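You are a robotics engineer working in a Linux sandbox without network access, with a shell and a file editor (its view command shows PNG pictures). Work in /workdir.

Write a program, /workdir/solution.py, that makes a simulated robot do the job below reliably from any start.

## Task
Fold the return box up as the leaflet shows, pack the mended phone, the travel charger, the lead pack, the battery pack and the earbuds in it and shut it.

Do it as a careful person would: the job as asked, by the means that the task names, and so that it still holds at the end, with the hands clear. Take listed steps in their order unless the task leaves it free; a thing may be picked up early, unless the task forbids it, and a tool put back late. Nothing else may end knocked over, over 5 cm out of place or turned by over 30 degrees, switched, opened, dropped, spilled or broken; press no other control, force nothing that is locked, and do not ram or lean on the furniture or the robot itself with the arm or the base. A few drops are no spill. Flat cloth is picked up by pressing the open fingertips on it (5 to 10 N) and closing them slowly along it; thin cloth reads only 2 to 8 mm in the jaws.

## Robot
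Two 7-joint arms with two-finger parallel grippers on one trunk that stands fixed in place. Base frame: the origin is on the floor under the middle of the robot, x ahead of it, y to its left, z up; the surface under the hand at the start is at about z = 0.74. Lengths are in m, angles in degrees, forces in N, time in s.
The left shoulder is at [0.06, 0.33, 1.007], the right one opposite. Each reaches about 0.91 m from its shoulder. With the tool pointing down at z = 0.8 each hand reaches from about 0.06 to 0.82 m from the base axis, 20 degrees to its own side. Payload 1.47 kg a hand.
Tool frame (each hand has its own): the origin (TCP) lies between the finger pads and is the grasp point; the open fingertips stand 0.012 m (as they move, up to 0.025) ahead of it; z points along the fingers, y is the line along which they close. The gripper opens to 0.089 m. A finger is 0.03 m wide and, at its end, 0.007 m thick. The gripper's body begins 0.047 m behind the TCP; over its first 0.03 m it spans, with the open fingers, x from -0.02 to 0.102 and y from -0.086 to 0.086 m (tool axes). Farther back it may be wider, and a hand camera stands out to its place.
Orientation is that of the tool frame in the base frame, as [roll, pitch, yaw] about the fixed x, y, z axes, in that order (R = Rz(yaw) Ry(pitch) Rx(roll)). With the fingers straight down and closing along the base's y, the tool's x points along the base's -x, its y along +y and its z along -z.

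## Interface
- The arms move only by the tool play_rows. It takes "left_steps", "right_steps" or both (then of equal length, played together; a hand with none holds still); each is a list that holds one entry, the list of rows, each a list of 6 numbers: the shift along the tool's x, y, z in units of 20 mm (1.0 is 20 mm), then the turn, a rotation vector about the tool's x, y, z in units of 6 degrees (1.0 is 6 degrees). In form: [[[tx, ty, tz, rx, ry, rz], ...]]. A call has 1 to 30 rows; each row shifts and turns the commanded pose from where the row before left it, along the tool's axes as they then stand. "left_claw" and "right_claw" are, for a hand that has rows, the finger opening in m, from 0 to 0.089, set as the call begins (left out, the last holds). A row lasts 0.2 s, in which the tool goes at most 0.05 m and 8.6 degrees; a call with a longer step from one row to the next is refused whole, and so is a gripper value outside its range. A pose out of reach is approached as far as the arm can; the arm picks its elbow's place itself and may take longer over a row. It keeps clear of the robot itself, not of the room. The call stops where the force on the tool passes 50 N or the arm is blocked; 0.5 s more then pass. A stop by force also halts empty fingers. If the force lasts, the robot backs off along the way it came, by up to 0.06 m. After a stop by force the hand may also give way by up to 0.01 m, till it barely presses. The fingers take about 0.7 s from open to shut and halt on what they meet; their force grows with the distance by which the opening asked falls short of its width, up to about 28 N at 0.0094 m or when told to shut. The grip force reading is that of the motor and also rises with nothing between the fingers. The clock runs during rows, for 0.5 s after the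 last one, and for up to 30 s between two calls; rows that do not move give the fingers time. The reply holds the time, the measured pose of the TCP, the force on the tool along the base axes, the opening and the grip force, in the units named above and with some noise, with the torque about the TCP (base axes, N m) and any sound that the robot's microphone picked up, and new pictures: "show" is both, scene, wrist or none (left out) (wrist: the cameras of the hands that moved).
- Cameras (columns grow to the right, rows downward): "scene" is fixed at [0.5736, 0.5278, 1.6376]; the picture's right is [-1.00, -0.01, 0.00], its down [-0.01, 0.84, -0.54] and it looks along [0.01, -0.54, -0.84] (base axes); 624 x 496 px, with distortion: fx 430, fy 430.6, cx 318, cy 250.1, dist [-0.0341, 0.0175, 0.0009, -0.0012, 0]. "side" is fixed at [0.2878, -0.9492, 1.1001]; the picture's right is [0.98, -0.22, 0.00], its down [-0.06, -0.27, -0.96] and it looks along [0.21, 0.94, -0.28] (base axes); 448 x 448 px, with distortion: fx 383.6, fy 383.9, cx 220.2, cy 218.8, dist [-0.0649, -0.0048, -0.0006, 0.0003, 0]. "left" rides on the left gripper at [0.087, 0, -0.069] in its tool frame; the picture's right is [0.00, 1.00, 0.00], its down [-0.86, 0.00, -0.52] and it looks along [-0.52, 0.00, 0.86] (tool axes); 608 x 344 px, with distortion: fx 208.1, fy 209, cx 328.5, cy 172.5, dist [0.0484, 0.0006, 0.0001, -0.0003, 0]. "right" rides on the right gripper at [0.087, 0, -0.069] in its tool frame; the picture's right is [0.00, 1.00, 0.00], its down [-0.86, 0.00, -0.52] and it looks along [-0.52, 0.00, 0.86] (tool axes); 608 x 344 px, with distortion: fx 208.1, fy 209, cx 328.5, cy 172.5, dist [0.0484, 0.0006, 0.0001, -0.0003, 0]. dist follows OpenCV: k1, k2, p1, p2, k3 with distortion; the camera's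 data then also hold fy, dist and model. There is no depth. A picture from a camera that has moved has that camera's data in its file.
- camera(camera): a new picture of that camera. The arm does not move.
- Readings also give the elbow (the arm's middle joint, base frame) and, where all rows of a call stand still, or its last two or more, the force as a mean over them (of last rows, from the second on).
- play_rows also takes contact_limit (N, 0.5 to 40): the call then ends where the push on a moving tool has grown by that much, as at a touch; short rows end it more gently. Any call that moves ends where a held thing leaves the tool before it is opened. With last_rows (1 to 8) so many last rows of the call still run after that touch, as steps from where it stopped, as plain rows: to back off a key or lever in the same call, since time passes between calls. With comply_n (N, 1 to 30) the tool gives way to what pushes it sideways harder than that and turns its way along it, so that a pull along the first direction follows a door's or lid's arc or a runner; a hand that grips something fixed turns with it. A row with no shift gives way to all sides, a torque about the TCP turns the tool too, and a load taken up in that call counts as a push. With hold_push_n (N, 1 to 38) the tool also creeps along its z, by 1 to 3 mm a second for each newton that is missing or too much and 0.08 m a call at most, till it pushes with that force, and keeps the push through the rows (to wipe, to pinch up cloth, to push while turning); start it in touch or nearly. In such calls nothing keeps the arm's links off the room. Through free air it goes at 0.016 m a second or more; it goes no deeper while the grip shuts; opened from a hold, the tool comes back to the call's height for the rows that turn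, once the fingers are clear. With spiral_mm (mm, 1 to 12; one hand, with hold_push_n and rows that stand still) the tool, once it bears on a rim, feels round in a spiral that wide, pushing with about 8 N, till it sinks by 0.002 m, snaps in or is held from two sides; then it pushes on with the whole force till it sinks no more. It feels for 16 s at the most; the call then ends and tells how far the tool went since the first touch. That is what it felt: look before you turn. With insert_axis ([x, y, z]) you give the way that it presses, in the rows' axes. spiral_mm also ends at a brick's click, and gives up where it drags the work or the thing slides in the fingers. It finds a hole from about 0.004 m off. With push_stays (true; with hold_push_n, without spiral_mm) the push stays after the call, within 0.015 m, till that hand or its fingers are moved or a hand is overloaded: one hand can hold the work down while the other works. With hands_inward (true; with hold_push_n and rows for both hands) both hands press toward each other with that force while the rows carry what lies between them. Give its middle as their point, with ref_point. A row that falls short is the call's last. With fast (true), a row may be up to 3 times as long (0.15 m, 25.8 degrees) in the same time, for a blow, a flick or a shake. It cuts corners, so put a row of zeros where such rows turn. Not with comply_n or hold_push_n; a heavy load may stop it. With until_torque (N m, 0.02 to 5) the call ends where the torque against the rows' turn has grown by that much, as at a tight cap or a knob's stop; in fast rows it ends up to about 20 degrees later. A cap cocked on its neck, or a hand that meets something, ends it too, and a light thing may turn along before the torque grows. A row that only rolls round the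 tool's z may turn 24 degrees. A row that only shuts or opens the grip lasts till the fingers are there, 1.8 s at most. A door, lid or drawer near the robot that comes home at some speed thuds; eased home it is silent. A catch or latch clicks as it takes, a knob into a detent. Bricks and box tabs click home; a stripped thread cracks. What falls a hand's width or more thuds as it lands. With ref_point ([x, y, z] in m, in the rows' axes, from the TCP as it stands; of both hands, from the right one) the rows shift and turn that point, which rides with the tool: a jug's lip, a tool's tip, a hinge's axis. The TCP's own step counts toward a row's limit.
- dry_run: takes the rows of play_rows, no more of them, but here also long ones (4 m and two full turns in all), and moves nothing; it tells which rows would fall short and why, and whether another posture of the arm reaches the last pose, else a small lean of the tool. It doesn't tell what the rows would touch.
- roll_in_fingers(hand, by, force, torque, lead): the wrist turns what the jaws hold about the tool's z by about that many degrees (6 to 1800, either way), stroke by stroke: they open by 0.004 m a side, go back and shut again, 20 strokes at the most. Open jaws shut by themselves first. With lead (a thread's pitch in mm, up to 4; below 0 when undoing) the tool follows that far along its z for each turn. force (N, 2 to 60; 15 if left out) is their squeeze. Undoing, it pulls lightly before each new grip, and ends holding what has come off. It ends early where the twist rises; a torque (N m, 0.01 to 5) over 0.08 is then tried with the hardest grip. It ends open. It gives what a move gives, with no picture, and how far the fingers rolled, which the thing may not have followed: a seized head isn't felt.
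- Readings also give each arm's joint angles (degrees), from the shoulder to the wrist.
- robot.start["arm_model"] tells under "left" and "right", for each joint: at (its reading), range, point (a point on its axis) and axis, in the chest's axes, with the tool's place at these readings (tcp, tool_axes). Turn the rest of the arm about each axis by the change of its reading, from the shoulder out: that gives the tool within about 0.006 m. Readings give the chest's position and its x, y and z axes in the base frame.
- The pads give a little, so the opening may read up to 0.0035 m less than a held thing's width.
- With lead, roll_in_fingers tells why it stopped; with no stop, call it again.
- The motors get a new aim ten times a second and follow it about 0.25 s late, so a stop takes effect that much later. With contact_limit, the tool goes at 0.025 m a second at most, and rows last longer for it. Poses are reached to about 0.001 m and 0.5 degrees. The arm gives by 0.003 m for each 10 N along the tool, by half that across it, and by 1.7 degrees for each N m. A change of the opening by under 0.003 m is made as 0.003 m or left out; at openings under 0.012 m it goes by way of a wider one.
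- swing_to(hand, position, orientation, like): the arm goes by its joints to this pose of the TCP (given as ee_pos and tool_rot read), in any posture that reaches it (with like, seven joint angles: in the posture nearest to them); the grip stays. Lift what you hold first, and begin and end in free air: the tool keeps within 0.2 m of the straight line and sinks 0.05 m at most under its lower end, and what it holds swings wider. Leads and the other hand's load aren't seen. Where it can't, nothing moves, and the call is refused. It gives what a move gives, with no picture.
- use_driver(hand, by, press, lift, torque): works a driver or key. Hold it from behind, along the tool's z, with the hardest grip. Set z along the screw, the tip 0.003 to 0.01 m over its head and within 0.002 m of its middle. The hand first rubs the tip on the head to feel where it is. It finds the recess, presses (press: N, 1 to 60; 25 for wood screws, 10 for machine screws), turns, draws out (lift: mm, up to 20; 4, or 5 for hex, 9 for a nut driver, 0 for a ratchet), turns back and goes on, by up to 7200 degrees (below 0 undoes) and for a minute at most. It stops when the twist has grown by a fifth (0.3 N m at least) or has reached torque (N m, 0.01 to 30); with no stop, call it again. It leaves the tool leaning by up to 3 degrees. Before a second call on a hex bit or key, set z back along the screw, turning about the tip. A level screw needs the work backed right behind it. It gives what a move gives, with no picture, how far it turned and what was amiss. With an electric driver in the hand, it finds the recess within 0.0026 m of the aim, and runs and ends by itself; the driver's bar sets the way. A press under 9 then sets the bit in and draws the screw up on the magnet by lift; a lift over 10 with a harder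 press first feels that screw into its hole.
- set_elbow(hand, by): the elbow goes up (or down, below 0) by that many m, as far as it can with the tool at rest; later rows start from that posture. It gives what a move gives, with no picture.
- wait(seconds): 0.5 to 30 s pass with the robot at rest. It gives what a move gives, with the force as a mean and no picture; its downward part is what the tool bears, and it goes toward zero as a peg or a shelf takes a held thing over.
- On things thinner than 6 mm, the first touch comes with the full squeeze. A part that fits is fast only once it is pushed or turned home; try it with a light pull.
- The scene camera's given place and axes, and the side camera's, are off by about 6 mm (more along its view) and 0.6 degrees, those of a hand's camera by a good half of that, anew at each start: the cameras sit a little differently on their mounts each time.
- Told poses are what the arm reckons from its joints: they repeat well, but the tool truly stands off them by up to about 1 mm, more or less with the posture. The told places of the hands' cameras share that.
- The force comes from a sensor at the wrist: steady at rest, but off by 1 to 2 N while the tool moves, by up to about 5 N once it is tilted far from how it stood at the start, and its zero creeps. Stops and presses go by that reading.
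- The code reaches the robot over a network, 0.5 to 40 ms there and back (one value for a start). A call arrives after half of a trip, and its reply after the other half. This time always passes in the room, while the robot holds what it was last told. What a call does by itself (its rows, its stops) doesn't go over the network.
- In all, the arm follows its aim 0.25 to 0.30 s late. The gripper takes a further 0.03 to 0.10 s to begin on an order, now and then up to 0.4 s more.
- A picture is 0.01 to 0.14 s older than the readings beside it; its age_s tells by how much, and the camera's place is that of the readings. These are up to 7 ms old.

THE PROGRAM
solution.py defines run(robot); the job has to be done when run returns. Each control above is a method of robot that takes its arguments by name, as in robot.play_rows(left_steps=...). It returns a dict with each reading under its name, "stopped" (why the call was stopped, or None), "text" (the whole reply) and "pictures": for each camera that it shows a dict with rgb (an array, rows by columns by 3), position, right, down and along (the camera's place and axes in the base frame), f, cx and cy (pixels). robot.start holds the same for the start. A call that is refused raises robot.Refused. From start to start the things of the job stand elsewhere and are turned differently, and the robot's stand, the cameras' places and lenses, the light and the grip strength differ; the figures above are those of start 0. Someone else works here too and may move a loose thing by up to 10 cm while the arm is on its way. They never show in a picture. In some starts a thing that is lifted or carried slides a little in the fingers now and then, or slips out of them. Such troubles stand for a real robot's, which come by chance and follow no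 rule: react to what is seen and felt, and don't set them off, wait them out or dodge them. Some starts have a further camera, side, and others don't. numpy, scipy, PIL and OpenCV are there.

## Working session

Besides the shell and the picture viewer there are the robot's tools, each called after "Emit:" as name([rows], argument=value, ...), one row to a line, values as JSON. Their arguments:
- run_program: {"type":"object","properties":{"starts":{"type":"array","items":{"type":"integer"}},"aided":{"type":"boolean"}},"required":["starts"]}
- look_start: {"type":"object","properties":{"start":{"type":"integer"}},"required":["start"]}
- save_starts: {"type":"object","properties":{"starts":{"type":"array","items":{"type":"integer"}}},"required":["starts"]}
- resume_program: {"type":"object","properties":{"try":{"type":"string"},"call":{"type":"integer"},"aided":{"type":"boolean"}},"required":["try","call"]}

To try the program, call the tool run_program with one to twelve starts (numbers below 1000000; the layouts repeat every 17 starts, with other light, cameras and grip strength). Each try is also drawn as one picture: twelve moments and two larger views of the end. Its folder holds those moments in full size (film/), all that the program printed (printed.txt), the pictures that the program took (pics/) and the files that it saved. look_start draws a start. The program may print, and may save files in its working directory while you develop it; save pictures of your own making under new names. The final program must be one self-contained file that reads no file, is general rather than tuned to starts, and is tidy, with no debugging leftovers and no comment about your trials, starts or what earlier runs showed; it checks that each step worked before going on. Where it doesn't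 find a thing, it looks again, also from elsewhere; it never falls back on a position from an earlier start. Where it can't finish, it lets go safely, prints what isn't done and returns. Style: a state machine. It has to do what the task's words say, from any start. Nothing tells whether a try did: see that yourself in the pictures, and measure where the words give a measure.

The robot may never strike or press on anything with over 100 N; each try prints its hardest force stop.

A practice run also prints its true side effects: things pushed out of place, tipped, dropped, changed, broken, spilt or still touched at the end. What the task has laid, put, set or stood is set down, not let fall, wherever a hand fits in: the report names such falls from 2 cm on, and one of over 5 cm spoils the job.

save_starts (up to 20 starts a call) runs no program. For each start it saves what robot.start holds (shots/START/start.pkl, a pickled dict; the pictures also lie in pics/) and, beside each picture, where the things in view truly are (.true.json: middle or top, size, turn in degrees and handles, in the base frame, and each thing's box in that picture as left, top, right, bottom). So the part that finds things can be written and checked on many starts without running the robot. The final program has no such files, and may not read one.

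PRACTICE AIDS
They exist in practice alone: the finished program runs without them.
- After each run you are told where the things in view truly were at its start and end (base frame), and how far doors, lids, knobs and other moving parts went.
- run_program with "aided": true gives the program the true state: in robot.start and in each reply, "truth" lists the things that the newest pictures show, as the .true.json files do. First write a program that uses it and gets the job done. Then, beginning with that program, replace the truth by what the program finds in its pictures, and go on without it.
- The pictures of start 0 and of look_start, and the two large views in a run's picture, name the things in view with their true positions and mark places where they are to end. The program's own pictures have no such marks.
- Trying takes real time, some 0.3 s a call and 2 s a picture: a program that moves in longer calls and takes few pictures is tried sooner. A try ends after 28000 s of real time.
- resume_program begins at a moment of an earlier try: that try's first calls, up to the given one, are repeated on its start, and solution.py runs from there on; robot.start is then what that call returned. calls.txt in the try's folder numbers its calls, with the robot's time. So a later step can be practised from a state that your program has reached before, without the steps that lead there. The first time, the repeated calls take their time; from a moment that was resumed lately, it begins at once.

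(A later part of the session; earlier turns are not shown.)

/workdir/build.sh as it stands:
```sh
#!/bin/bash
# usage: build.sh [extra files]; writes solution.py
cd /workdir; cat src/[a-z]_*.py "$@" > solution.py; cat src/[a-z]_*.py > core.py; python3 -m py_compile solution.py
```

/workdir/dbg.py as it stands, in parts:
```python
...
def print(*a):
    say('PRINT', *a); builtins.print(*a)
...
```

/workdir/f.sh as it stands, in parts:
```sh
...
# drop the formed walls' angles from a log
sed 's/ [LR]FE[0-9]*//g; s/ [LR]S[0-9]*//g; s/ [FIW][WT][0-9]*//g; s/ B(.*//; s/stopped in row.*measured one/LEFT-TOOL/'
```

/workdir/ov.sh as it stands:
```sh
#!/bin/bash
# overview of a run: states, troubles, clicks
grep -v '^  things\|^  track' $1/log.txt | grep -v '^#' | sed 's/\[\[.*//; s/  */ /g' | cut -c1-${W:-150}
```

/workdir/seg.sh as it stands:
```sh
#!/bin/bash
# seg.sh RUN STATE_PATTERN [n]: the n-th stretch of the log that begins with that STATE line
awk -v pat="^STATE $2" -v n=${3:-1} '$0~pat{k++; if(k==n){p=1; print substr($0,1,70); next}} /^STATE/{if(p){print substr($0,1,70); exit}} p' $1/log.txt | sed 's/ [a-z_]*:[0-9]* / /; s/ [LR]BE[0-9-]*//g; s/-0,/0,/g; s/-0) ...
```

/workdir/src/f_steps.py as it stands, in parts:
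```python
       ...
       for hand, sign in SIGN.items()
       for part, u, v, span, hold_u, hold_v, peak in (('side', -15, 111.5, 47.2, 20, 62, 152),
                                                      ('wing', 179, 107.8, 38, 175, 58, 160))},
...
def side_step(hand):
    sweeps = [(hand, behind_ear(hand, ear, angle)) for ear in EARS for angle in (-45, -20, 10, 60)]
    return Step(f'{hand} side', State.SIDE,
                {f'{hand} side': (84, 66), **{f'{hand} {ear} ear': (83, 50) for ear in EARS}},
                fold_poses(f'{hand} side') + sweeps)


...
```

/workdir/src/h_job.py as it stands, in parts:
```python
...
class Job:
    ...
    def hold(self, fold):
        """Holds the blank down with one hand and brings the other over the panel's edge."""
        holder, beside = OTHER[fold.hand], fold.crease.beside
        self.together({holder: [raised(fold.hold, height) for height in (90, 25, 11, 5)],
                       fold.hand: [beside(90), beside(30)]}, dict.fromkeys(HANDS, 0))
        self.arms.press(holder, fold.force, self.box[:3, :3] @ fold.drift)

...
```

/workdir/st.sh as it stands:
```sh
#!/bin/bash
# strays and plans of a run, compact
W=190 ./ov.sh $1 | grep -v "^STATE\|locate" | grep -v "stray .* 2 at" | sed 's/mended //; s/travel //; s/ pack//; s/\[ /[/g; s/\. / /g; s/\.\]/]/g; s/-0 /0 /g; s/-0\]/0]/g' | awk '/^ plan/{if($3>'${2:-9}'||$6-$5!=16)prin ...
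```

```bash
cd /workdir && ./seg.sh runs/057_start116 FRONT_WALL 1 | sed 's/ [LR]S[0-9]*//g' | cut -c1-150 | tail -32
```

```text
#112 206s L(-181,63,3.0) F(0,0,0) | LFE86 RFE86 WT10 IW8 B(399,20,-1)
#113 208s L(-175,65,-0.4) F(-12,3,3) | LFE86 RFE86 WT8 IW8 B(401,20,-2)
#114 209s L(-175,65,1.6) F(-6,0,2) | LFE86 RFE86 WT10 IW8 B(401,20,-2)
#115 213s L(-45,62,72.3) F(-1,2,3) | LFE89 RFE89 FW85 WT37 IW20 B(401,20,-2)
  track front wall err [ 1.5  0.6 -0. ] {'front wall': (0, 85), 'wall top': (0, 37), 'inner wall': (0, 20)} 
#118 216s L(-30,61,45.9) F(-2,1,6) | LFE90 RFE95 FW91 WT78 IW25 B(401,20,-2)
#119 219s L(-30,62,45.5) F(-1,0,6) R(20,-52,3.1) F(3,-2,29) | LFE90 RFE95 FW91 WT79 IW24 B(401,20,-2)
#120 220s L(-31,62,58.0) F(-1,-1,2) | LFE90 RFE90 FW89 WT64 IW17 B(401,20,-2)
#121 221s L(-59,63,58.3) F(-1,0,2) w55.1 | LFE89 RFE89 FW88 WT66 IW17 B(401,20,-2)
#122 223s L(-47,62,51.8) F(0,-1,2) w52.5 | LFE90 RFE90 FW89 WT63 IW16 B(401,20,-2)
#123 224s L(-42,62,38.9) F(0,2,2) w52.5 | LFE90 RFE91 FW90 WT75 IW19 B(400,20,-2)
#124 225s L(-40,63,31.4) F(-1,1,3) w55.6 | LFE90 RFE91 FW90 WT83 IW22 B(400,20,-2)
#125 227s L(-39,63,23.3) F(-1,0,0) w54.3 | LFE89 RFE89 FW86 WT90 IW20 B(400,20,-2)
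#126 228s L(-40,62,17.7) F(0,1,5) w51.2 | LFE89 RFE89 FW86 WT91 IW26 B(400,20,-2)
#127 229s L(-44,62,9.7) F(2,0,1) w44.5 | LFE90 RFE90 FW88 WT93 IW41 B(400,20,-2)
#128 232s L(-49,63,5.0) F(2,-1,-2) w32.8 | LFE90 RFE90 FW88 WT96 IW56 B(400,20,-2)
#129 233s L(-54,63,6.7) F(-1,0,0) w23.7 | LFE90 RFE90 FW89 WT90 IW72 B(400,20,-2)
#130 234s L(-56,63,7.1) F(2,-2,-6) w20.3 | LFE90 RFE90 FW89 WT83 IW82 B(400,20,-2)
#131 235s L(-58,63,7.8) F(2,-2,-9) w17.2 | LFE90 RFE90 FW89 WT76 IW94 B(399,20,-2)
#132 237s L(-60,64,9.2) F(-2,1,-9) w9.1 | LFE90 RFE90 FW90 WT71 IW110 B(400,21,-2)
#133 238s R(10,-56,52.1) F(0,0,0) | LFE90 RFE90 FW90 WT71 IW109 B(402,19,-2)
#134 239s R(-57,-45,57.0) F(0,0,-1) | LFE90 RFE90 FW90 WT71 IW109 B(402,19,-2)
#135 241s R(-56,-42,50.5) F(-6,-1,35) heard: click, click | LFE90 RFE90 FW90 WT83 IW98 B(402,22,-2)
#136 244s L(-59,65,7.8) F(0,0,0) w35.6 | LFE90 RFE90 FW91 WT90 IW89 B(402,22,-2)
#137 246s L(-59,62,99.9) F(-1,0,0) w35.6 | LFE90 RFE90 FW91 WT90 IW89 B(402,22,-2)
#138 246s R(-61,-49,80.8) F(0,0,-1) | LFE90 RFE90 FW89 WT90 IW89 B(402,22,-2)
#139 247s L(-58,63,164.9) F(0,0,0) w35.6 R(-61,-49,165.3) F(0,0,0) | LFE90 RFE90 FW89 WT90 IW89 B(402,22,-2)
#140 251s L(50,120,189.2) F(0,1,0) R(51,-120,189.7) F(0,0,-1) | LFE90 RFE90 WT90 IW89 B(402,22,-2)
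#143 254s L(50,120,189.5) F(0,0,0) R(51,-120,189.7) F(0,0,-1) | LFE90 RFE90 WT90 IW89 B(402,22,-2)
  locate front wall err [1.  0.2 0.5] {} 
  things {'mend': '0,1', 'trav': '1,0', 'earb': '2,0', 'lead': '2,1', 'batt': '3,1'}
STATE FOLD left wing call 143 254s [403.   22.1  -1.5]   [[39, -18, -1
```

```bash
cd /workdir && ./seg.sh runs/057_start115 FRONT_WALL 5 | sed 's/ [LR]S[0-9]*//g; s/ [LR]FE[0-9]*//g; s/stopped in row.*measured one/STOP/; s/ B(.*//' | cut -c1-150 | head -20; for r in runs/054_start1* runs/057_start1*; do echo $r $(./seg.sh $r FRONT_WALL 1 | grep -o "FW[0-9]* WT[0-9]* IW[0-9]*\|WT[0-9]* FW[0-9]* IW[0-9]*\|IW[0-9]* WT[0-9]* FW[0-9]*\|WT[0-9]* IW[0-9]* FW[0-9]*\|IW[0-9]* FW[0-9]* WT[0-9]*\|FW[0-9]* IW[0-9]* WT[0-9]*" | python3 -c "
import sys,re
for l in sys.stdin:
    d=dict(re.findall(r'([A-Z]+)(\d+)',l))
    if int(d['FW'])>20: print(d['WT']+'/'+d['IW'],end=' ')
" | cut -c1-110); done
```

```text
STATE FRONT_WALL front wall call 176 323s [393.3  19.5  -0.5]   [[32, 
#177 328s L(-176,62,30.3) F(0,0,0) R(20,-51,4.4) F(0,1,0) stops so far: 2 | FW51 WT28 IW41
#178 331s R(22,-50,3.4) F(0,0,28) stops so far: 2 | FW51 WT28 IW41
#179 333s L(-72,63,94.8) F(0,1,-1) w87.4 stops so far: 2 | FW51 WT28 IW41
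#180 336s L(-29,63,62.4) F(-3,1,-3) w88.4 stops so far: 2 | FW84 WT28 IW41
#181 337s L(-40,63,58.1) F(-2,1,0) w60.4 stops so far: 2 | FW82 WT28 IW41
#182 338s L(-47,62,51.5) F(0,0,0) w53.5 stops so far: 2 | FW74 WT33 IW59
#183 340s L(-43,62,39.7) F(-2,-1,2) w54.5 stops so far: 2 | FW74 WT35 IW62
#184 341s L(-40,62,30.9) F(-2,1,-1) w54.8 stops so far: 2 | FW74 WT29 IW41
#185 342s L(-39,62,23.9) F(-2,0,1) w54.8 stops so far: 2 | FW77 WT29 IW41
#186 344s L(-42,62,15.6) F(-2,1,1) w48.5 stops so far: 2 | FW81 WT29 IW41
#187 345s L(-47,62,13.2) F(-7,5,15) w47.2 stops so far: 2 | FW83 WT18 IW55
#188 346s L(-50,62,11.9) F(-6,4,14) w47.5 stops so far: 2 | FW80 WT18 IW58
#189 347s L(-53,62,11.9) F(-3,3,10) w47.9 stops so far: 2 | FW76 WT19 IW61
#190 348s L(-53,62,13.5) F(2,5,10) w45.5 stops so far: 2 | FW76 WT19 IW58
#191 350s L(-54,62,13.5) F(6,1,2) w45.5 stops so far: 2 | FW76 WT19 IW58
#192 351s L(-54,62,15.1) F(6,0,1) w44.9 stops so far: 2 | FW76 WT20 IW56
#193 353s L(-46,62,14.0) F(-8,6,19) w46.5 stops so far: 2 | FW85 WT18 IW52
#194 354s L(-50,62,12.8) F(-7,5,16) w47.5 stops so far: 2 | FW81 WT18 IW57
#195 356s L(-53,61,11.4) F(-4,4,10) w48.5 stops so far: 2 | FW77 WT19 IW61
runs/054_start107 28/25 47/44 50/46 44/36 42/36 41/35 51/42 54/48 56/57 56/78 56/92 56/9 54/98 53/109 52/118 50/122 51/121 58/12
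runs/054_start108 40/18 62/32 66/33 55/23 56/23 54/22 65/27 74/30 84/31 97/31 98/42 98/51 97/61 90/72 79/88 71/109 71/109 71/109
runs/054_start110
runs/054_start111 44/13 83/17 85/15 68/11 71/11 68/10 79/12 89/14 97/18 98/30 98/40 97/54 97/62 86/78 76/94 71/109 72/108 72/108
runs/054_start112 33/23 70/31 73/30 59/21 61/21 58/20 69/24 77/27 89/27 98/31 98/42 97/54 90/72 82/85 74/97 71/109 71/109 72/109
runs/054_start113 32/25 64/36 69/35 56/25 58/25 55/23 67/29 74/31 85/32 96/34 98/45 98/53 97/62 83/82 74/98 71/109 71/109 71/109
runs/057_start102 37/23 78/26 81/24 63/18 67/18 64/17 74/19 82/22 93/25 98/32 98/45 98/54 97/61 94/66 82/84 71/109 71/109 71/109
runs/057_start114 33/22 75/28 77/26 62/19 63/20 60/18 71/22 78/25 90/25 85/24 84/34 82/38 79/44 63/65 46/83 37/93 37/88 66/86 68
runs/057_start115 33/25 52/48 55/49 44/37 45/37 43/36 53/43 56/49 54/64 36/86 16/50 16/51 19/57 19/60 19/59 19/59 16/51 16/51 19
runs/057_start116 37/20 78/25 79/24 64/17 66/17 63/16 75/19 83/22 90/20 91/26 93/41 96/56 90/72 83/82 76/94 71/110 71/109 71/109
runs/057_start117 34/22 71/31 74/29 60/20 61/21 58/20 69/25 76/29 89/29 98/32 98/45 98/53 97/62 84/81 75/95 71/110 71/109 71/109
runs/057_start118 41/14 70/23 73/23 61/15 62/15 61/15 72/18 81/20 93/20 98/27 98/40 98/50 98/60 95/64 82/83 71/109 71/109 71/109
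```

```bash
cd /workdir && for r in runs/054_start1* runs/057_start1*; do echo $r; grep -A1 "bend_inner_wall" $r/log.txt | grep "bend_inner" | head -1 | sed 's/ [LR]BE[0-9]*//g; s/ B(.*//; s/^#[0-9]* [0-9]*s bend_inner_wall:[0-9]*//'; grep -B3 "bend_inner_wall" $r/log.txt | grep "raise_front" | tail -1 | sed 's/ [LR]BE[0-9]*//g; s/ B(.*//; s/^#[0-9]* [0-9]*s raise_front_wall:[0-9]*//';  grep "engage" $r/log.txt | grep "WT" | head -1 | sed 's/ [LR]BE[0-9]*//g; s/ B(.*//; s/^#.*|//'; done | paste - - - - | sed 's/runs.//; s/_start/ /' | cut -c1-220
```

```text
054 107	 L(-31,61,52.4) F(-10,2,19) | LFE101 LS82 FW92 WT47 IW44 RFE100 RS82	 L(-45,62,73.6) F(-1,-1,3) | LFE89 LS82 FW86 WT28 IW25 RFE89 RS82	 LFE86 FW1 WT-1 IW-2 RFE86 RS82
054 108	 L(-31,61,50.3) F(-5,1,14) | LFE98 LS85 RFE98 RS85 FW91 WT62 IW32	 L(-46,63,72.7) F(-1,1,3) | LFE88 LS83 RFE88 RS82 FW83 WT40 IW18	 LFE86 RFE87 RS82 FW1 WT11 IW7
054 110	runs/054_start111	 L(-29,62,46.3) F(-3,1,6) | RFE95 LS89 RS88 LFE92 WT83 FW91 IW17	 L(-44,62,71.5) F(-1,1,3) | RFE89 LS87 RS84 LFE89 WT44 FW84 IW13
 RFE86 RS84 LFE86 WT14 IW5	054 112	 L(-29,62,46.9) F(-3,0,8) | RFE97 RS87 LFE96 LS87 WT70 FW91 IW31	 L(-44,63,72.4) F(-2,1,3) | RFE89 RS83 LFE89 LS87 WT33 FW86 IW23
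 RFE86 RS84 LFE85 WT-1	054 113	 L(-30,61,48.1) F(-4,0,12) | LS88 RS86 RFE97 LFE100 FW91 WT64 IW36	 L(-45,62,72.4) F(-1,-0,4) | LS88 RS82 RFE88 LFE89 FW84 WT32 IW25
 RS83 RFE85 LFE87 WT9 IW11	057 102	 L(-30,61,45.4) F(-1,-1,7) | LS89 LFE90 RFE95 RS88 FW91 WT78 IW26	 L(-45,62,72.1) F(-1,1,4) | LS88 LFE89 RFE88 RS83 FW83 WT37 IW23
 LFE86 RFE85 RS84 WT10 IW9	057 114	 L(-30,61,45.9) F(-2,-0,6) | LS88 LFE93 RFE96 IW28 WT75 FW91 RS87	 L(-45,62,72.9) F(-1,-1,3) | LS89 LFE89 RFE89 IW22 WT33 FW86 RS84
 LFE87 RFE85 IW-1 WT-1 RS85	057 115	 L(-30,62,49.0) F(-5,1,14) | LFE97 RS84 LS84 FW91 WT52 IW48 RFE97	 L(-45,63,73.0) F(-1,1,3) | LFE89 RS83 LS83 FW84 WT33 IW25 RFE88
 LFE85 RS83 FW1 WT-1 IW-1 RFE88	057 116	 L(-30,61,45.9) F(-2,1,6) | LS89 LFE90 RFE95 FW91 WT78 IW25 RS88	 L(-45,62,72.3) F(-1,2,3) | LS88 LFE89 RFE89 FW85 WT37 IW20 RS84
 LFE86 RFE86 WT10 IW8 RS84	057 117	 L(-31,62,46.9) F(-3,0,8) | LFE95 LS87 WT71 FW91 IW31 RS87 RFE96	 L(-46,63,72.3) F(-1,0,3) | LFE89 LS86 WT34 FW86 IW22 RS84 RFE89
 LFE85 WT10 IW10 RS84 RFE85	057 118	 L(-31,63,50.1) F(-5,1,12) | LFE98 LS86 WT70 IW23 FW91 RS86 RFE98	 L(-46,63,72.8) F(-2,-2,2) | LFE88 LS82 WT41 IW14 FW84 RS83 RFE89
 LFE86 WT14 IW6 RS84 RFE85			
```

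```bash
cd /workdir && ./seg.sh runs/057_start115 SIDE 1 | sed 's/ B(.*//' | cut -c1-120 | sed -n 9,26p; grep -n "def fold_side" -A18 src/h_job.py
```

```text
#30 39s L(-15,174,0.2) F(0,12,1) | 
#31 41s L(-15,166,25.9) F(-2,14,5) | LS33
#32 42s L(-15,180,2.1) F(0,0,0) | LS12
#33 45s L(-15,133,38.0) F(0,3,0) | LS85
#34 47s L(-15,97,24.5) F(-4,9,10) | LFE-19 LS144
#35 58s L(-15,95,22.8) F(-3,7,7) R(22,-62,3.3) F(-3,-5,28) | LFE-32 LS148
#36 59s L(-16,147,74.8) F(0,0,0) | LFE-15 LS88
#37 60s L(-15,147,74.6) F(0,0,0) | LFE-15 LS88
#38 65s L(39,80,9.9) F(1,0,0) | LFE-15 LS85
#39 70s L(39,80,10.0) F(1,0,0) R(22,-62,3.3) F(-3,-5,28) | LFE-15 LS84
#40 72s L(86,82,74.7) F(0,0,0) | LS84
#41 73s L(86,82,74.8) F(0,0,0) | LS84
#42 78s L(-34,79,9.4) F(-1,-1,0) | LFE148 LS86
#43 82s L(-34,79,9.5) F(0,-1,0) R(22,-61,3.3) F(-3,-4,28) | LFE148 LS85
#44 84s L(-84,82,74.8) F(0,0,0) | LFE85 LS84
#45 86s L(-84,82,163.9) F(0,0,0) R(17,-62,149.4) F(0,0,0) | LFE85 LS84
#46 90s L(51,119,190.2) F(-1,0,0) R(50,-120,191.3) F(0,0,0) | LFE85 LS84
  locate left side err [ 0.8 -0.8  0.3] {} 
310:    def fold_side(self):
311-        """Stands a side up and bends both its ears inward."""
312-        name, hand = self.step.name, FOLDS[self.step.name].hand
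313-        self.hold(FOLDS[name])
314-        if not self.is_folded(name):
315-            self.bend(name)
316-        for ear in EARS:
317-            if not self.is_folded(f'{hand} {ear} ear'):
318-                start = behind_ear(hand, ear, -45)
319-                self.arms.go(hand, self.arms.above(hand, 75))
320-                self.follow(hand, raised(start, 75), raised(start, 22), start,
321-                            *(behind_ear(hand, ear, angle) for angle in np.linspace(-30, EAR_PEAKS[ear], 12)))
322-                self.arms.wait(4)
323-                self.follow(hand, *(behind_ear(hand, ear, angle) for angle in (125, 108, 90, 72)),
324-                            raised(behind_ear(hand, ear, 72), 75))
325-        return State.LOOK
326-
327-    def fold_front_wall(self):
328-        """Stands the front wall up, rolls its inner half over the ears and clicks the tabs into the floor."""
```

```bash
cd /workdir && sed -i "s/(('side', -15, 111.5, 47.2, 20, 62, 152)/(('side', -15, 111.5, 47.2, 20, 62, 159)/" src/f_steps.py && printf '\n\nSTEPS[3:] = []\n' > exp/short.py && ./build.sh dbg.py exp/short.py && ./st.sh runs/057_start114 | head -30; cat > fw.sh <<'EOF'
#!/bin/bash
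# the front wall's course in some runs
for r in "$@"; do echo $r | sed 's/runs.//; s/_start/ /'; grep "^#" $r/log.txt | python3 -c "
import sys,re
out=[];last=None
for l in sys.stdin:
    d=dict(re.findall(r' ([A-Z]+)(-?\d+)',l.split('|')[-1]))
    fn=l.split()[2].split(':')[0]
    if fn in('raise_front_wall','bend_inner_wall','pinch','roll_inner_wall','catch_front_wall'):
        if fn!=last: out.append(fn[:4]+'[S%s,%s]'%(d.get('LS'),d.get('RS')))
        if int(d.get('FW',0))>20: out.append(d.get('WT','0')+'/'+d.get('IW','0')+('!' if 'held thing' in l else ''))
        last=fn
    if 'click' in l.split('|')[0].split('heard')[-1] and 'heard' in l: out.append('click')
print('  ',' '.join(out)[:${W:-330}])
"; done
EOF
chmod +x fw.sh
```

```text
 plan charger 12 left 42 58 [478.6 173.3 132.2] [-138 0 0] [320 -220 132.2] [-138 0 0]
 stray charger 6 at [-23 31 14] tilt 0 e[-3 -1 5] dyaw 87 tilt 0
 stray charger 6 at [-19 32 14] tilt 0 e[-4 -3 11] dyaw -90 tilt 33
 plan charger 18 left 36 52 [364.2 39.5 5.4] [15 -7 25] [360 260 94.6] [95 2 -22]
PRINT RETRIEVE (packing): the charger is not between the fingers
 stray charger 6 at [-11 8 14] tilt 0 NONE
PRINT PACK (packing): the charger is not in sight
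 stray charger 6 at [-11 8 14] tilt 0 NONE
PRINT PACK (packing): the charger is not in sight
 stray charger 6 at [-11 8 14] tilt 0 NONE
PRINT PACK (packing): the charger is not in sight
 stray charger 6 at [-11 8 14] tilt 0 NONE
PRINT PACK (packing): the charger is not in sight
 stray charger 6 at [-11 8 14] tilt 0 NONE
PRINT PACK (packing): the charger is not in sight
 stray charger 6 at [-11 8 14] tilt 0 NONE
PRINT PACK (packing): the charger is not in sight
 stray charger 6 at [-11 8 14] tilt 0 NONE
PRINT PACK (packing): the charger is not in sight
 stray charger 6 at [-11 8 14] tilt 0 NONE
PRINT PACK (packing): the charger is not in sight
 stray charger 6 at [-11 8 14] tilt 0 NONE
PRINT PACK (packing): the charger is not in sight
 stray charger 6 at [-11 8 14] tilt 0 NONE
PRINT PACK (packing): the charger is not in sight
 stray charger 6 at [-11 8 14] tilt 0 NONE
PRINT PACK (packing): the charger is not in sight
 stray charger 6 at [-11 8 14] tilt 0 NONE
PRINT PACK (packing): the charger is not in sight
 stray charger 6 at [-11 8 14] tilt 0 NONE
```

Emit:
run_program(starts=[115,107,108,118], aided=true)

```text
start 115: the program ran to its end; ended at 231 s after 125 calls; force stops 0; side effects: none; picture: runs/058_start115/film.png
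truly, at the start (base frame, m): return box middle [0.431, 0.002, 0.741], turned -101.0 degrees; mended phone middle [0.443, 0.259, 0.748], turned 40.0 degrees; return box inside top [0.432, 0.002, 0.743], turned -101.0 degrees; travel charger middle [0.646, 0.231, 0.751], turned 168.0 degrees; lead pack middle [0.543, -0.28, 0.75], turned -176.0 degrees; battery pack middle [0.404, -0.321, 0.748], turned -42.0 degrees; earbuds middle [0.478, -0.21, 0.751], turned -35.0 degrees; return box leaflet middle [0.707, -0.404, 0.873], turned -94.0 degrees; return box right back ear middle [0.489, -0.146, 0.741], turned to 0.0 degrees (shut 90.0, open 0.0); return box right lid wing middle [0.573, -0.151, 0.741], turned to 0.0 degrees (shut 90.0, open 0.0); return box left front ear middle [0.37, 0.151, 0.741], turned to -0.0 degrees (shut 90.0, open 0.0); return box right side middle [0.406, -0.131, 0.741], turned to 0.0 degrees (shut 90.0, open 0.0); return box left side middle [0.456, 0.135, 0.741], turned to 0.0 degrees (shut 90.0, open 0.0); return box front wall middle [0.347, 0.018, 0.741], turned to -0.0 degrees (shut 90.0, open 0.0); return box wall top middle [0.32, 0.023, 0.741], turned to -0.0 degrees (shut 90.0, open 0.0); return box inner wall middle [0.294, 0.028, 0.741], turned to -0.0 degrees (shut 90.0, open 0.0)
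truly, at the end (base frame, m): return box middle [0.44, 0.005, 0.742], turned -104.0 degrees; mended phone middle [0.494, 0.294, 0.748], turned 40.0 degrees; return box inside top [0.441, 0.004, 0.743], turned -104.0 degrees; travel charger middle [0.646, 0.231, 0.751], turned 168.0 degrees; lead pack middle [0.543, -0.28, 0.75], turned -176.0 degrees; battery pack middle [0.404, -0.321, 0.748], turned -42.0 degrees; earbuds middle [0.478, -0.21, 0.751], turned -35.0 degrees; shallow cell frame middle [0.403, 0.425, 0.746], turned -90.0 degrees; power bank lid middle [0.49, 0.425, 0.751], turned -90.0 degrees; return box right side middle [0.413, -0.104, 0.765], turned to 90.0 degrees (shut 90.0, open 0.0); return box left side middle [0.466, 0.113, 0.765], turned to 90.0 degrees (shut 90.0, open 0.0); return box left front ear middle [0.402, 0.098, 0.765], turned to 89.6 degrees (shut 90.0, open 0.0); power bank sleeve middle [0.58, 0.425, 0.781], turned -90.0 degrees; return box right back ear middle [0.479, -0.092, 0.765], turned to 84.7 degrees (shut 90.0, open 0.0); return box right front ear middle [0.364, -0.062, 0.765], turned to 89.6 degrees (shut 90.0, open 0.0); return box right lid wing middle [0.574, -0.156, 0.742], turned to 0.3 degrees (shut 90.0, open 0.0)
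truly, parts that move: return box right back ear turns from 90 (shut) to 0 (open) degrees: 0 at the start, -62.7 to 147.6 on the way, 84.7 at the end; return box right lid wing turns from 90 (shut) to 0 (open) degrees: 0 at the start, 0 to 0.3 on the way, 0.3 at the end; return box left front ear turns from 90 (shut) to 0 (open) degrees: -0 at the start, -64.7 to 136.7 on the way, 89.6 at the end; return box right side turns from 90 (shut) to 0 (open) degrees: 0 at the start, 0 to 155.8 on the way, 90 at the end; return box left side turns from 90 (shut) to 0 (open) degrees: 0 at the start, 0 to 156.4 on the way, 90 at the end; return box front wall turns from 90 (shut) to 0 (open) degrees: -0 at the start, -0.1 to 90.6 on the way, 89.4 at the end; return box wall top turns from 90 (shut) to 0 (open) degrees: -0 at the start, -0.6 to 98 on the way, 90.7 at the end; return box inner wall turns from 90 (shut) to 0 (open) degrees: -0 at the start, -1.1 to 109 on the way, 88.4 at the end

start 107: the program ran to its end; ended at 285 s after 160 calls; force stops 0; side effects: none; picture: runs/058_start107/film.png
truly, at the start (base frame, m): return box middle [0.533, 0.039, 0.741], turned -98.0 degrees; mended phone middle [0.56, 0.284, 0.748], turned -178.0 degrees; return box inside top [0.534, 0.038, 0.743], turned -98.0 degrees; travel charger middle [0.813, 0.24, 0.751], turned 29.0 degrees; lead pack middle [0.488, -0.175, 0.75], turned -106.0 degrees; battery pack middle [0.517, -0.275, 0.748], turned 12.0 degrees; earbuds middle [0.615, -0.278, 0.751], turned -72.0 degrees; return box left front ear middle [0.465, 0.185, 0.741], turned to -0.0 degrees (shut 90.0, open 0.0); return box left side middle [0.552, 0.172, 0.741], turned to 0.0 degrees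 (shut 90.0, open 0.0); return box left back ear middle [0.635, 0.16, 0.741], turned to 0.0 degrees (shut 90.0, open 0.0); return box front wall middle [0.448, 0.051, 0.741], turned to -0.0 degrees (shut 90.0, open 0.0); return box wall top middle [0.422, 0.054, 0.741], turned to -0.0 degrees (shut 90.0, open 0.0); return box inner wall middle [0.395, 0.058, 0.741], turned to -0.0 degrees (shut 90.0, open 0.0); return box right front ear middle [0.427, -0.083, 0.741], turned to -0.0 degrees (shut 90.0, open 0.0); shallow cell frame middle [0.503, 0.475, 0.746], turned -90.0 degrees; return box back wall middle [0.617, 0.027, 0.741], turned to -0.0 degrees (shut 90.0, open 0.0)
truly, at the end (base frame, m): return box middle [0.532, 0.036, 0.742], turned -98.0 degrees; mended phone middle [0.641, 0.338, 0.748], turned -178.0 degrees; return box inside top [0.534, 0.036, 0.743], turned -98.0 degrees; travel charger middle [0.813, 0.24, 0.751], turned 29.0 degrees; lead pack middle [0.481, -0.38, 0.75], turned -106.0 degrees; battery pack middle [0.517, -0.275, 0.748], turned 12.0 degrees; earbuds middle [0.615, -0.278, 0.751], turned -72.0 degrees; return box left front ear middle [0.486, 0.126, 0.765], turned to 89.6 degrees (shut 90.0, open 0.0); return box left side middle [0.548, 0.146, 0.765], turned to 90.1 degrees (shut 90.0, open 0.0); shallow cell frame middle [0.503, 0.475, 0.746], turned -90.0 degrees; return box wall top middle [0.474, 0.044, 0.789], turned to 90.1 degrees (shut 90.0, open 0.0); return box right side middle [0.517, -0.074, 0.765], turned to 90.2 degrees (shut 90.0, open 0.0); return box front wall middle [0.471, 0.045, 0.765], turned to 89.4 degrees (shut 90.0, open 0.0); return box inner wall middle [0.478, 0.044, 0.765], turned to 89.0 degrees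 (shut 90.0, open 0.0); return box right front ear middle [0.463, -0.037, 0.765], turned to 89.6 degrees (shut 90.0, open 0.0); power bank lid middle [0.59, 0.475, 0.751], turned -90.0 degrees
truly, parts that move: return box left front ear turns from 90 (shut) to 0 (open) degrees: -0 at the start, -53 to 149.4 on the way, 89.6 at the end; return box left side turns from 90 (shut) to 0 (open) degrees: 0 at the start, 0 to 152.9 on the way, 90.1 at the end; return box left back ear turns from 90 (shut) to 0 (open) degrees: 0 at the start, -53 to 141.7 on the way, 81.9 at the end; return box front wall turns from 90 (shut) to 0 (open) degrees: -0 at the start, -0.1 to 90.8 on the way, 89.4 at the end; return box wall top turns from 90 (shut) to 0 (open) degrees: -0 at the start, -0.5 to 97.7 on the way, 90.1 at the end; return box inner wall turns from 90 (shut) to 0 (open) degrees: -0 at the start, -1 to 109.9 on the way, 89 at the end; return box right front ear turns from 90 (shut) to 0 (open) degrees: -0 at the start, -54.4 to 150.4 on the way, 89.6 at the end; return box back wall turns from 90 (shut) to 0 (open) degrees: -0 at the start, -0.5 to 0.4 on the way, -0.5 at the end

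start 108: the program ran to its end; ended at 238 s after 131 calls; force stops 1, the hardest at 50 N; side effects: none; picture: runs/058_start108/film.png
truly, at the start (base frame, m): return box middle [0.506, -0.004, 0.741], turned -81.0 degrees; mended phone middle [0.641, 0.231, 0.748], turned 93.0 degrees; return box inside top [0.508, -0.004, 0.743], turned -81.0 degrees; travel charger middle [0.473, 0.28, 0.751], turned -98.0 degrees; lead pack middle [0.447, -0.226, 0.75], turned 107.0 degrees; battery pack middle [0.618, -0.249, 0.748], turned -139.0 degrees; earbuds middle [0.469, -0.313, 0.751], turned -166.0 degrees; return box left front ear middle [0.398, 0.115, 0.741], turned to -0.0 degrees (shut 90.0, open 0.0); return box left side middle [0.484, 0.129, 0.741], turned to 0.0 degrees (shut 90.0, open 0.0); return box right front ear middle [0.442, -0.151, 0.741], turned to -0.0 degrees (shut 90.0, open 0.0); return box left back ear middle [0.567, 0.143, 0.741], turned to 0.0 degrees (shut 90.0, open 0.0); return box right side middle [0.528, -0.137, 0.741], turned to 0.0 degrees (shut 90.0, open 0.0); return box front wall middle [0.422, -0.018, 0.741], turned to -0.0 degrees (shut 90.0, open 0.0); return box wall top middle [0.395, -0.022, 0.741], turned to -0.0 degrees (shut 90.0, open 0.0); return box inner wall middle [0.369, -0.026, 0.741], turned to -0.0 degrees (shut 90.0, open 0.0); return box right back ear middle [0.611, -0.123, 0.741], turned to 0.0 degrees (shut 90.0, open 0.0)
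truly, at the end (base frame, m): return box middle [0.509, -0.002, 0.742], turned -82.0 degrees; mended phone middle [0.641, 0.231, 0.748], turned 93.0 degrees; return box inside top [0.511, -0.002, 0.743], turned -82.0 degrees; travel charger middle [0.473, 0.28, 0.751], turned -98.0 degrees; lead pack middle [0.447, -0.226, 0.75], turned 107.0 degrees; battery pack middle [0.618, -0.249, 0.748], turned -139.0 degrees; earbuds middle [0.469, -0.313, 0.751], turned -166.0 degrees; shallow cell frame middle [0.453, 0.425, 0.746], turned -90.0 degrees; power bank lid middle [0.54, 0.425, 0.751], turned -90.0 degrees; return box left side middle [0.493, 0.108, 0.765], turned to 90.1 degrees (shut 90.0, open 0.0); return box right front ear middle [0.463, -0.092, 0.765], turned to 89.6 degrees (shut 90.0, open 0.0); return box right side middle [0.526, -0.113, 0.765], turned to 90.1 degrees (shut 90.0, open 0.0); return box left front ear middle [0.44, 0.071, 0.765], turned to 89.6 degrees (shut 90.0, open 0.0); power bank sleeve middle [0.63, 0.425, 0.781], turned -90.0 degrees; return box left back ear middle [0.558, 0.091, 0.765], turned to 82.4 degrees (shut 90.0, open 0.0); return box wall top middle [0.451, -0.011, 0.789], turned to 90.3 degrees (shut 90.0, open 0.0)
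truly, parts that move: return box left front ear turns from 90 (shut) to 0 (open) degrees: -0 at the start, -63.2 to 151.1 on the way, 89.6 at the end; return box left side turns from 90 (shut) to 0 (open) degrees: 0 at the start, 0 to 156 on the way, 90.1 at the end; return box right front ear turns from 90 (shut) to 0 (open) degrees: -0 at the start, -54.9 to 146.8 on the way, 89.6 at the end; return box left back ear turns from 90 (shut) to 0 (open) degrees: 0 at the start, -63.2 to 144.8 on the way, 82.4 at the end; return box right side turns from 90 (shut) to 0 (open) degrees: 0 at the start, 0 to 153.5 on the way, 90.1 at the end; return box front wall turns from 90 (shut) to 0 (open) degrees: -0 at the start, -0.1 to 90.6 on the way, 89.4 at the end; return box wall top turns from 90 (shut) to 0 (open) degrees: -0 at the start, -0.1 to 98.1 on the way, 90.3 at the end; return box inner wall turns from 90 (shut) to 0 (open) degrees: -0 at the start, -0 to 109 on the way, 88.8 at the end
SIDE (left side): the arm was held up: stopped in row 4 (right hand): the force on the tool passed its limit at 50 N (the readings are from after the stop); the commanded pose is now the measured one

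start 118: the program ran to its end; ended at 235 s after 127 calls; force stops 0; side effects: none; picture: runs/058_start118/film.png
truly, at the start (base frame, m): return box middle [0.528, -0.033, 0.741], turned -101.0 degrees; mended phone middle [0.442, 0.215, 0.748], turned -63.0 degrees; return box inside top [0.53, -0.034, 0.743], turned -101.0 degrees; travel charger middle [0.588, 0.227, 0.751], turned -91.0 degrees; lead pack middle [0.438, -0.404, 0.75], turned -4.0 degrees; battery pack middle [0.392, -0.317, 0.748], turned 5.0 degrees; earbuds middle [0.534, -0.307, 0.751], turned -161.0 degrees; return box left front ear middle [0.469, 0.116, 0.741], turned to -0.0 degrees (shut 90.0, open 0.0); return box left side middle [0.555, 0.099, 0.741], turned to 0.0 degrees (shut 90.0, open 0.0); return box wall top middle [0.418, -0.012, 0.741], turned to -0.0 degrees (shut 90.0, open 0.0); return box inner wall middle [0.392, -0.006, 0.741], turned to -0.0 degrees (shut 90.0, open 0.0); return box front wall middle [0.445, -0.017, 0.741], turned to -0.0 degrees (shut 90.0, open 0.0); return box left back ear middle [0.638, 0.082, 0.741], turned to 0.0 degrees (shut 90.0, open 0.0); power bank lid middle [0.49, 0.375, 0.751], turned -90.0 degrees; power bank sleeve middle [0.58, 0.375, 0.781], turned -90.0 degrees; shallow cell frame middle [0.403, 0.375, 0.746], turned -90.0 degrees
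truly, at the end (base frame, m): return box middle [0.534, -0.033, 0.742], turned -102.0 degrees; mended phone middle [0.442, 0.215, 0.748], turned -63.0 degrees; return box inside top [0.535, -0.033, 0.743], turned -102.0 degrees; travel charger middle [0.588, 0.227, 0.751], turned -91.0 degrees; lead pack middle [0.438, -0.404, 0.75], turned -4.0 degrees; battery pack middle [0.392, -0.317, 0.748], turned 5.0 degrees; earbuds middle [0.534, -0.307, 0.751], turned -161.0 degrees; shallow cell frame middle [0.403, 0.375, 0.746], turned -90.0 degrees; power bank lid middle [0.49, 0.375, 0.751], turned -90.0 degrees; power bank sleeve middle [0.58, 0.375, 0.781], turned -90.0 degrees; return box right side middle [0.511, -0.142, 0.765], turned to 90.1 degrees (shut 90.0, open 0.0); return box right front ear middle [0.46, -0.101, 0.765], turned to 89.6 degrees (shut 90.0, open 0.0); blue contact plate middle [0.4, 0.525, 0.752], turned -90.0 degrees; return box right back ear middle [0.577, -0.129, 0.765], turned to 81.7 degrees (shut 90.0, open 0.0); red contact plate middle [0.488, 0.525, 0.756], turned -90.0 degrees; return box left front ear middle [0.493, 0.06, 0.765], turned to 89.6 degrees (shut 90.0, open 0.0)
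truly, parts that move: return box left front ear turns from 90 (shut) to 0 (open) degrees: -0 at the start, -54.6 to 150.4 on the way, 89.6 at the end; return box left side turns from 90 (shut) to 0 (open) degrees: 0 at the start, 0 to 153.4 on the way, 90.1 at the end; return box wall top turns from 90 (shut) to 0 (open) degrees: -0 at the start, -0 to 98.4 on the way, 90.3 at the end; return box inner wall turns from 90 (shut) to 0 (open) degrees: -0 at the start, -0 to 109 on the way, 88.8 at the end; return box front wall turns from 90 (shut) to 0 (open) degrees: -0 at the start, -0.1 to 90.6 on the way, 89.4 at the end; return box left back ear turns from 90 (shut) to 0 (open) degrees: 0 at the start, -54.6 to 144.4 on the way, 82.6 at the end; return box right front ear turns from 90 (shut) to 0 (open) degrees: -0 at the start, -63.9 to 150.8 on the way, 89.6 at the end; return box right side turns from 90 (shut) to 0 (open) degrees: 0 at the start, 0 to 156.2 on the way, 90.1 at the end
```

```bash
cd /workdir && W=200 ./fw.sh runs/058_start*; grep -B3 -A2 "passed its limit" runs/058_start108/log.txt | cut -c1-150 | head -12; for r in runs/058_start*; do grep "bend:\|fold_side" $r/log.txt | sed -n '4,9p' | sed 's/ B(.*//; s/^#[0-9]* [0-9]*s [a-z_]*:[0-9]*//' | cut -c1-110; echo; done
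```

```text
058 107
   rais[SNone,86] 31/21 bend[S87,87] 74/25 75/25 62/17 63/17 pinc[S88,87] 60/16 72/20 80/22 91/23 96/28! 97/29 98/42 97/56 86/77 78/90 72/100 roll[S90,90] 70/110 click
058 108
   rais[SNone,87] 33/23 bend[S89,88] 77/25 80/23 63/17 66/18 pinc[S89,88] 63/16 74/19 82/22 92/23 98/30 98/43 98/53 97/62 87/77 77/91 roll[S90,90] 71/109 click
058 115
   rais[SNone,87] 34/24 bend[S87,88] 74/29 77/27 61/20 63/20 pinc[S88,89] 60/19 71/22 80/26 90/27 97/32 98/45 98/55 96/62 85/79 74/97 roll[S90,90] 71/109 click
058 118
   rais[SNone,87] 37/19 bend[S88,89] 76/22 79/20 62/15 64/14 pinc[S88,89] 62/14 74/17 83/19 94/21 98/27 98/40 98/54 97/62 89/73 80/87 roll[S90,90] 71/109 click
  things {'mend': '2,0', 'trav': '1,0', 'earb': '3,1', 'lead': '1,0', 'batt': '2,0'}
STATE SIDE left side call 21 23s [505.2  -4.    9.3]   [[5, -1, 22, 126, -18, 40, 50], [7, 4, 18, 121, -11, 36, 23]]
#22 28s hold:1580 L(-15,180,29.6) F(-0,0,0) R(20,-62,5.3) F(0,0,0) |  B(506,-4,9)
#23 29s hold:1582 R(23,-61,3.6) F(-0,-0,2) stops so far: 1, the hardest at 50 N stopped in row 4 (right hand): the force on the tool passed its limit 
PRINT SIDE (left side): the arm was held up: stopped in row 4 (right hand): the force on the tool passed its limit at 50 N (the readings are from afte
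#24 31s recover:1386 L(-16,180,170.1) F(-0,0,0) stops so far: 1, the hardest at 50 N |  B(508,-3,9)
#25 33s recover:1386 R(23,-61,168.8) F(0,-0,1) stops so far: 1, the hardest at 50 N |  B(508,-3,9)
 L(-15,94,23.7) F(-7,8,14) | LFE-24 LS146 LBE-24
 L(-14,92,20.1) F(-2,4,6) R(20,-63,2.5) F(-2,-6,27) | LFE-53 LS153 LBE-53
 L(-15,147,75.9) F(-0,0,0) | LFE-28 LS91 LBE-28
 L(-15,147,75.7) F(-0,-0,-0) | LFE-28 LS91 LBE-28
 L(39,79,10.9) F(0,-0,0) | LFE-28 LS86 LBE142
 L(39,79,10.8) F(1,-0,0) R(21,-63,2.6) F(-1,-4,27) | LFE-28 LS86 LBE142

 L(-14,94,21.9) F(-6,13,17) stops so far: 1, the hardest at 50 N | LFE-29 LS148 LBE-29
 L(-14,91,17.8) F(-2,5,5) R(21,-64,2.5) F(-3,-4,27) stops so far: 1, the hardest at 50 N | LFE-63 LS156 LBE-63
 L(-15,147,74.9) F(-0,-0,0) stops so far: 1, the hardest at 50 N | LFE-34 LS93 LBE-34
 L(-15,146,74.8) F(-0,-0,0) stops so far: 1, the hardest at 50 N | LFE-34 LS93 LBE-34
 L(39,79,9.7) F(1,-0,-0) stops so far: 1, the hardest at 50 N | LFE-34 LS89 LBE145
 L(39,79,9.9) F(0,-0,0) R(21,-64,2.6) F(-2,-3,28) stops so far: 1, the hardest at 50 N | LFE-34 LS88 LBE144

 L(-16,94,22.0) F(-8,12,16) | LFE-30 LS148 LBE-30
 L(-16,92,17.7) F(-2,5,5) R(23,-63,3.3) F(-3,-5,29) | LFE-65 LS156 LBE-65
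 L(-16,146,75.1) F(-0,-0,-0) | LFE-35 LS93 LBE-36
 L(-16,146,74.9) F(-0,-0,-0) | LFE-35 LS93 LBE-36
 L(38,80,10.3) F(0,-1,-0) | LFE-35 LS87 LBE143
 L(38,80,10.2) F(1,-1,-0) R(23,-63,3.3) F(-3,-5,28) | LFE-35 LS87 LBE143

 L(-15,95,22.7) F(-7,9,14) | LFE-25 LS146 LBE-25
 L(-15,92,18.9) F(-2,4,6) R(21,-63,3.3) F(-3,-4,27) | LFE-55 LS153 LBE-55
 L(-16,147,74.9) F(0,-0,0) | LFE-28 LS91 LBE-28
 L(-16,147,74.8) F(0,-0,0) | LFE-28 LS91 LBE-28
 L(37,80,10.0) F(0,-0,0) | LFE-28 LS88 LBE144
 L(37,79,10.1) F(0,-1,0) R(22,-63,3.3) F(-3,-4,27) | LFE-28 LS88 LBE144
```

```bash
cd /workdir && sed -i "s/20, 62, 159)/20, 62, 157)/; s/for angle in (-45, -20, 10, 60)\]/for angle in (-50, -20, 10, 60)]/" src/f_steps.py && sed -i "s/start = behind_ear(hand, ear, -45)/start = behind_ear(hand, ear, -50)/; s/\[raised(fold.hold, height) for height in (90, 25, 11, 5)\]/[raised(fold.hold, height) for height in (90, 25, 11, 2.5)]/; s/np.linspace(-30, EAR_PEAKS\[ear\], 12)/np.linspace(-35, EAR_PEAKS[ear], 12)/" src/h_job.py && ./build.sh && W=130 ./ov.sh runs/057_start114 | grep -A12 "plan travel" | head -24; cat t26.py t28.py
```

```text
 plan travel charger 12 left 42 58 [478.6 173.3 132.2] [-138. -0. -0.] [ 320. -220. 132.2] [-138. -0. -0.]
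 placed travel charger [ -91.6 -234.2 -52. ] 274.6 38 tilt 0
 locate raising the lid err [ 2.6 -0.1 0.1] {} 
STATE RAISE_LID raising the lid call 235 423s [396.6 20.1 4.1] 
 locate raising the lid err [ 3.1 0.4 -0.4] {} 
STATE PACK packing call 249 456s [396. 18.7 4.6] 
 plan mended phone 7 left 44 60 [348.1 231.7 35.1] [125. -0. -0.] [425.9 21.1 4.6] [95. -0. -0.]
 placed mended phone [ 32.3 2.2 179. ] 3.2 1 tilt 0
 locate packing err [ 3.3 0.3 -0.4] {} 
STATE INSPECT packing call 265 484s [396.3 18.6 4.6] 
 stray mended phone 2 at [32. 2. 11.] tilt 0 e[ 2. -1. -2.] dyaw 0 tilt 0
STATE PACK packing call 265 484s [396.3 18.6 4.6] 
 plan travel charger 3 right 42 58 [ 321.8 -219.4 135.2] [45. -0. -0.] [371.9 48.2 94.6] [ 5. -0. -0.]
 placed travel charger [-23.4 31.2 -91. ] 1.4 1 tilt 0
 locate packing err [ 3. 0.7 -0.4] {} 
STATE INSPECT packing call 281 509s [396. 19. 4.6] 
 stray travel charger 2 at [-23. 31. 14.] tilt 0 e[-23. -10. 16.] dyaw 45 tilt 65
 stray travel charger 6 at [-23. 31. 14.] tilt 0 e[-3. -1. 5.] dyaw 87 tilt 0
 plan travel charger 6 left 36 52 [364.3 46.3 0.9] [ 1. -0. 0.] [320. 260. 0.9] [1. 0. 0.]
 placed travel charger [-46.6 247. -94. ] 216.9 4 tilt 0
 locate packing err [ 3.2 0. -0.4] {} 
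STATE PACK packing call 304 544s [396.2 18.3 4.6] 
 plan travel charger 8 right 42 58 [327.5 258.4 90.4] [180. -0. -0.] [371.7 48. 94.6] [185. -0. -0.]
 placed travel charger [-19.3 31.8 -90. ] 2.7 0 tilt 0
from off import *
import core, sys
def cases(d):
    C=load(d); base=int(open(d+'/base.txt').read()); S=pickle.load(open(d+'/strays.pkl','rb'))
    for k,n,name,spots,others in S:
        j=job_at(d,k+base); ks=[i for i in range(k+1) if C[i][0]=='camera'][-n:]
        yield k,name,(lambda ks=ks,j=j:[v for i in ks for v in views_of(C[i],j['mounts'])]),spots,others,C[k],j,n
def show(vs,name,call,P,R=45,z=3,extra=None):
    c=np.array(call[3][name]['centre'])*1000-(0,0,740); row=[]
    for v in vs:
        p=v.project(c); M=np.float32([[z,0,(R-p[0])*z],[0,z,(R-p[1])*z]])
        im=np.clip((v.colour*np.array([150,115,75])/255)**0.7*255,0,255).astype(np.uint8)[...,::-1].copy() if extra is None else extra(v)
        im=cv2.warpAffine(im,M,(2*R*z,2*R*z),flags=cv2.INTER_CUBIC)
        if P is not None:
            px=(v.project(carry(P,HULLS[name]))-p+R)*z
            cv2.polylines(im,[cv2.convexHull(px.round().astype(np.int32))],True,(0,255,0),1)
        row.append(im)
    while len(row)<6: row.append(0*row[0])
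    return np.hstack(row[:6])
if __name__=='__main__':
    d=sys.argv[1]; want=list(map(int,sys.argv[2:])); rows=[]
    for i,(k,name,vs,spots,others,call,j,n) in enumerate(cases(d)):
        if not want: print(i,k,name[:4],n,end=' | ')
        if i in want:
            vs=vs(); rows.append(show(vs,name,call,find_stray(vs,name,spots,others)))
    if rows: cv2.imwrite('v/a.png',np.vstack(rows))
from t27 import *
cs=list(cases('runs/055_start108'))
S=[(cs[i][1],cs[i][2](),cs[i][3],cs[i][4],cs[i][5]) for i in (0,1,3,4,5,7,8,10,16,34,46,71,72,74,76)]+list(looks(['runs/054_start%d'%s for s in (107,108,111,112,113)]+['runs/053_start109'],THINGS))
for n in THINGS: print(n,' '.join(f'{len(vs)}:'+err(name,call,find_stray(vs,name,spots,others))+'(%.2f)'%core.SCORE for name,vs,spots,others,call in S if name==n).replace('  ',' '))
for n,ids in (('travel charger',(1,3,5)),('mended phone',(10,12,18)),('earbuds',(1,5,10,16)),('lead pack',(1,5,10,72)),('battery pack',(1,5,10,72))):
    out=[]
    for i in ids:
        k,name,vs,spots,others,call,j,_=cs[i]; o={**others,name:true_thing(call,name)}; o.pop(n,None); find_stray(vs(),n,spots,o); out.append(round(core.SCORE,2))
    print('absent',n,out)
```

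```bash
cd /workdir && python t26.py runs/057_start114 | cut -c1-300; python t26.py runs/057_start114 2 4 5
```

```text
0 265 mend 2 | 1 281 trav 2 | 2 290 trav 6 | 3 320 trav 2 | 4 329 trav 6 | 5 340 trav 2 | 6 349 trav 6 | 7 367 trav 2 | 8 376 trav 6 | 9 394 trav 2 | 10 403 trav 6 | 11 421 trav 2 | 12 430 trav 6 | 13 448 trav 2 | 14 457 trav 6 | 15 475 trav 2 | 16 484 trav 6 | 17 502 trav 2 | 18 511 trav 6 | 19 529
```

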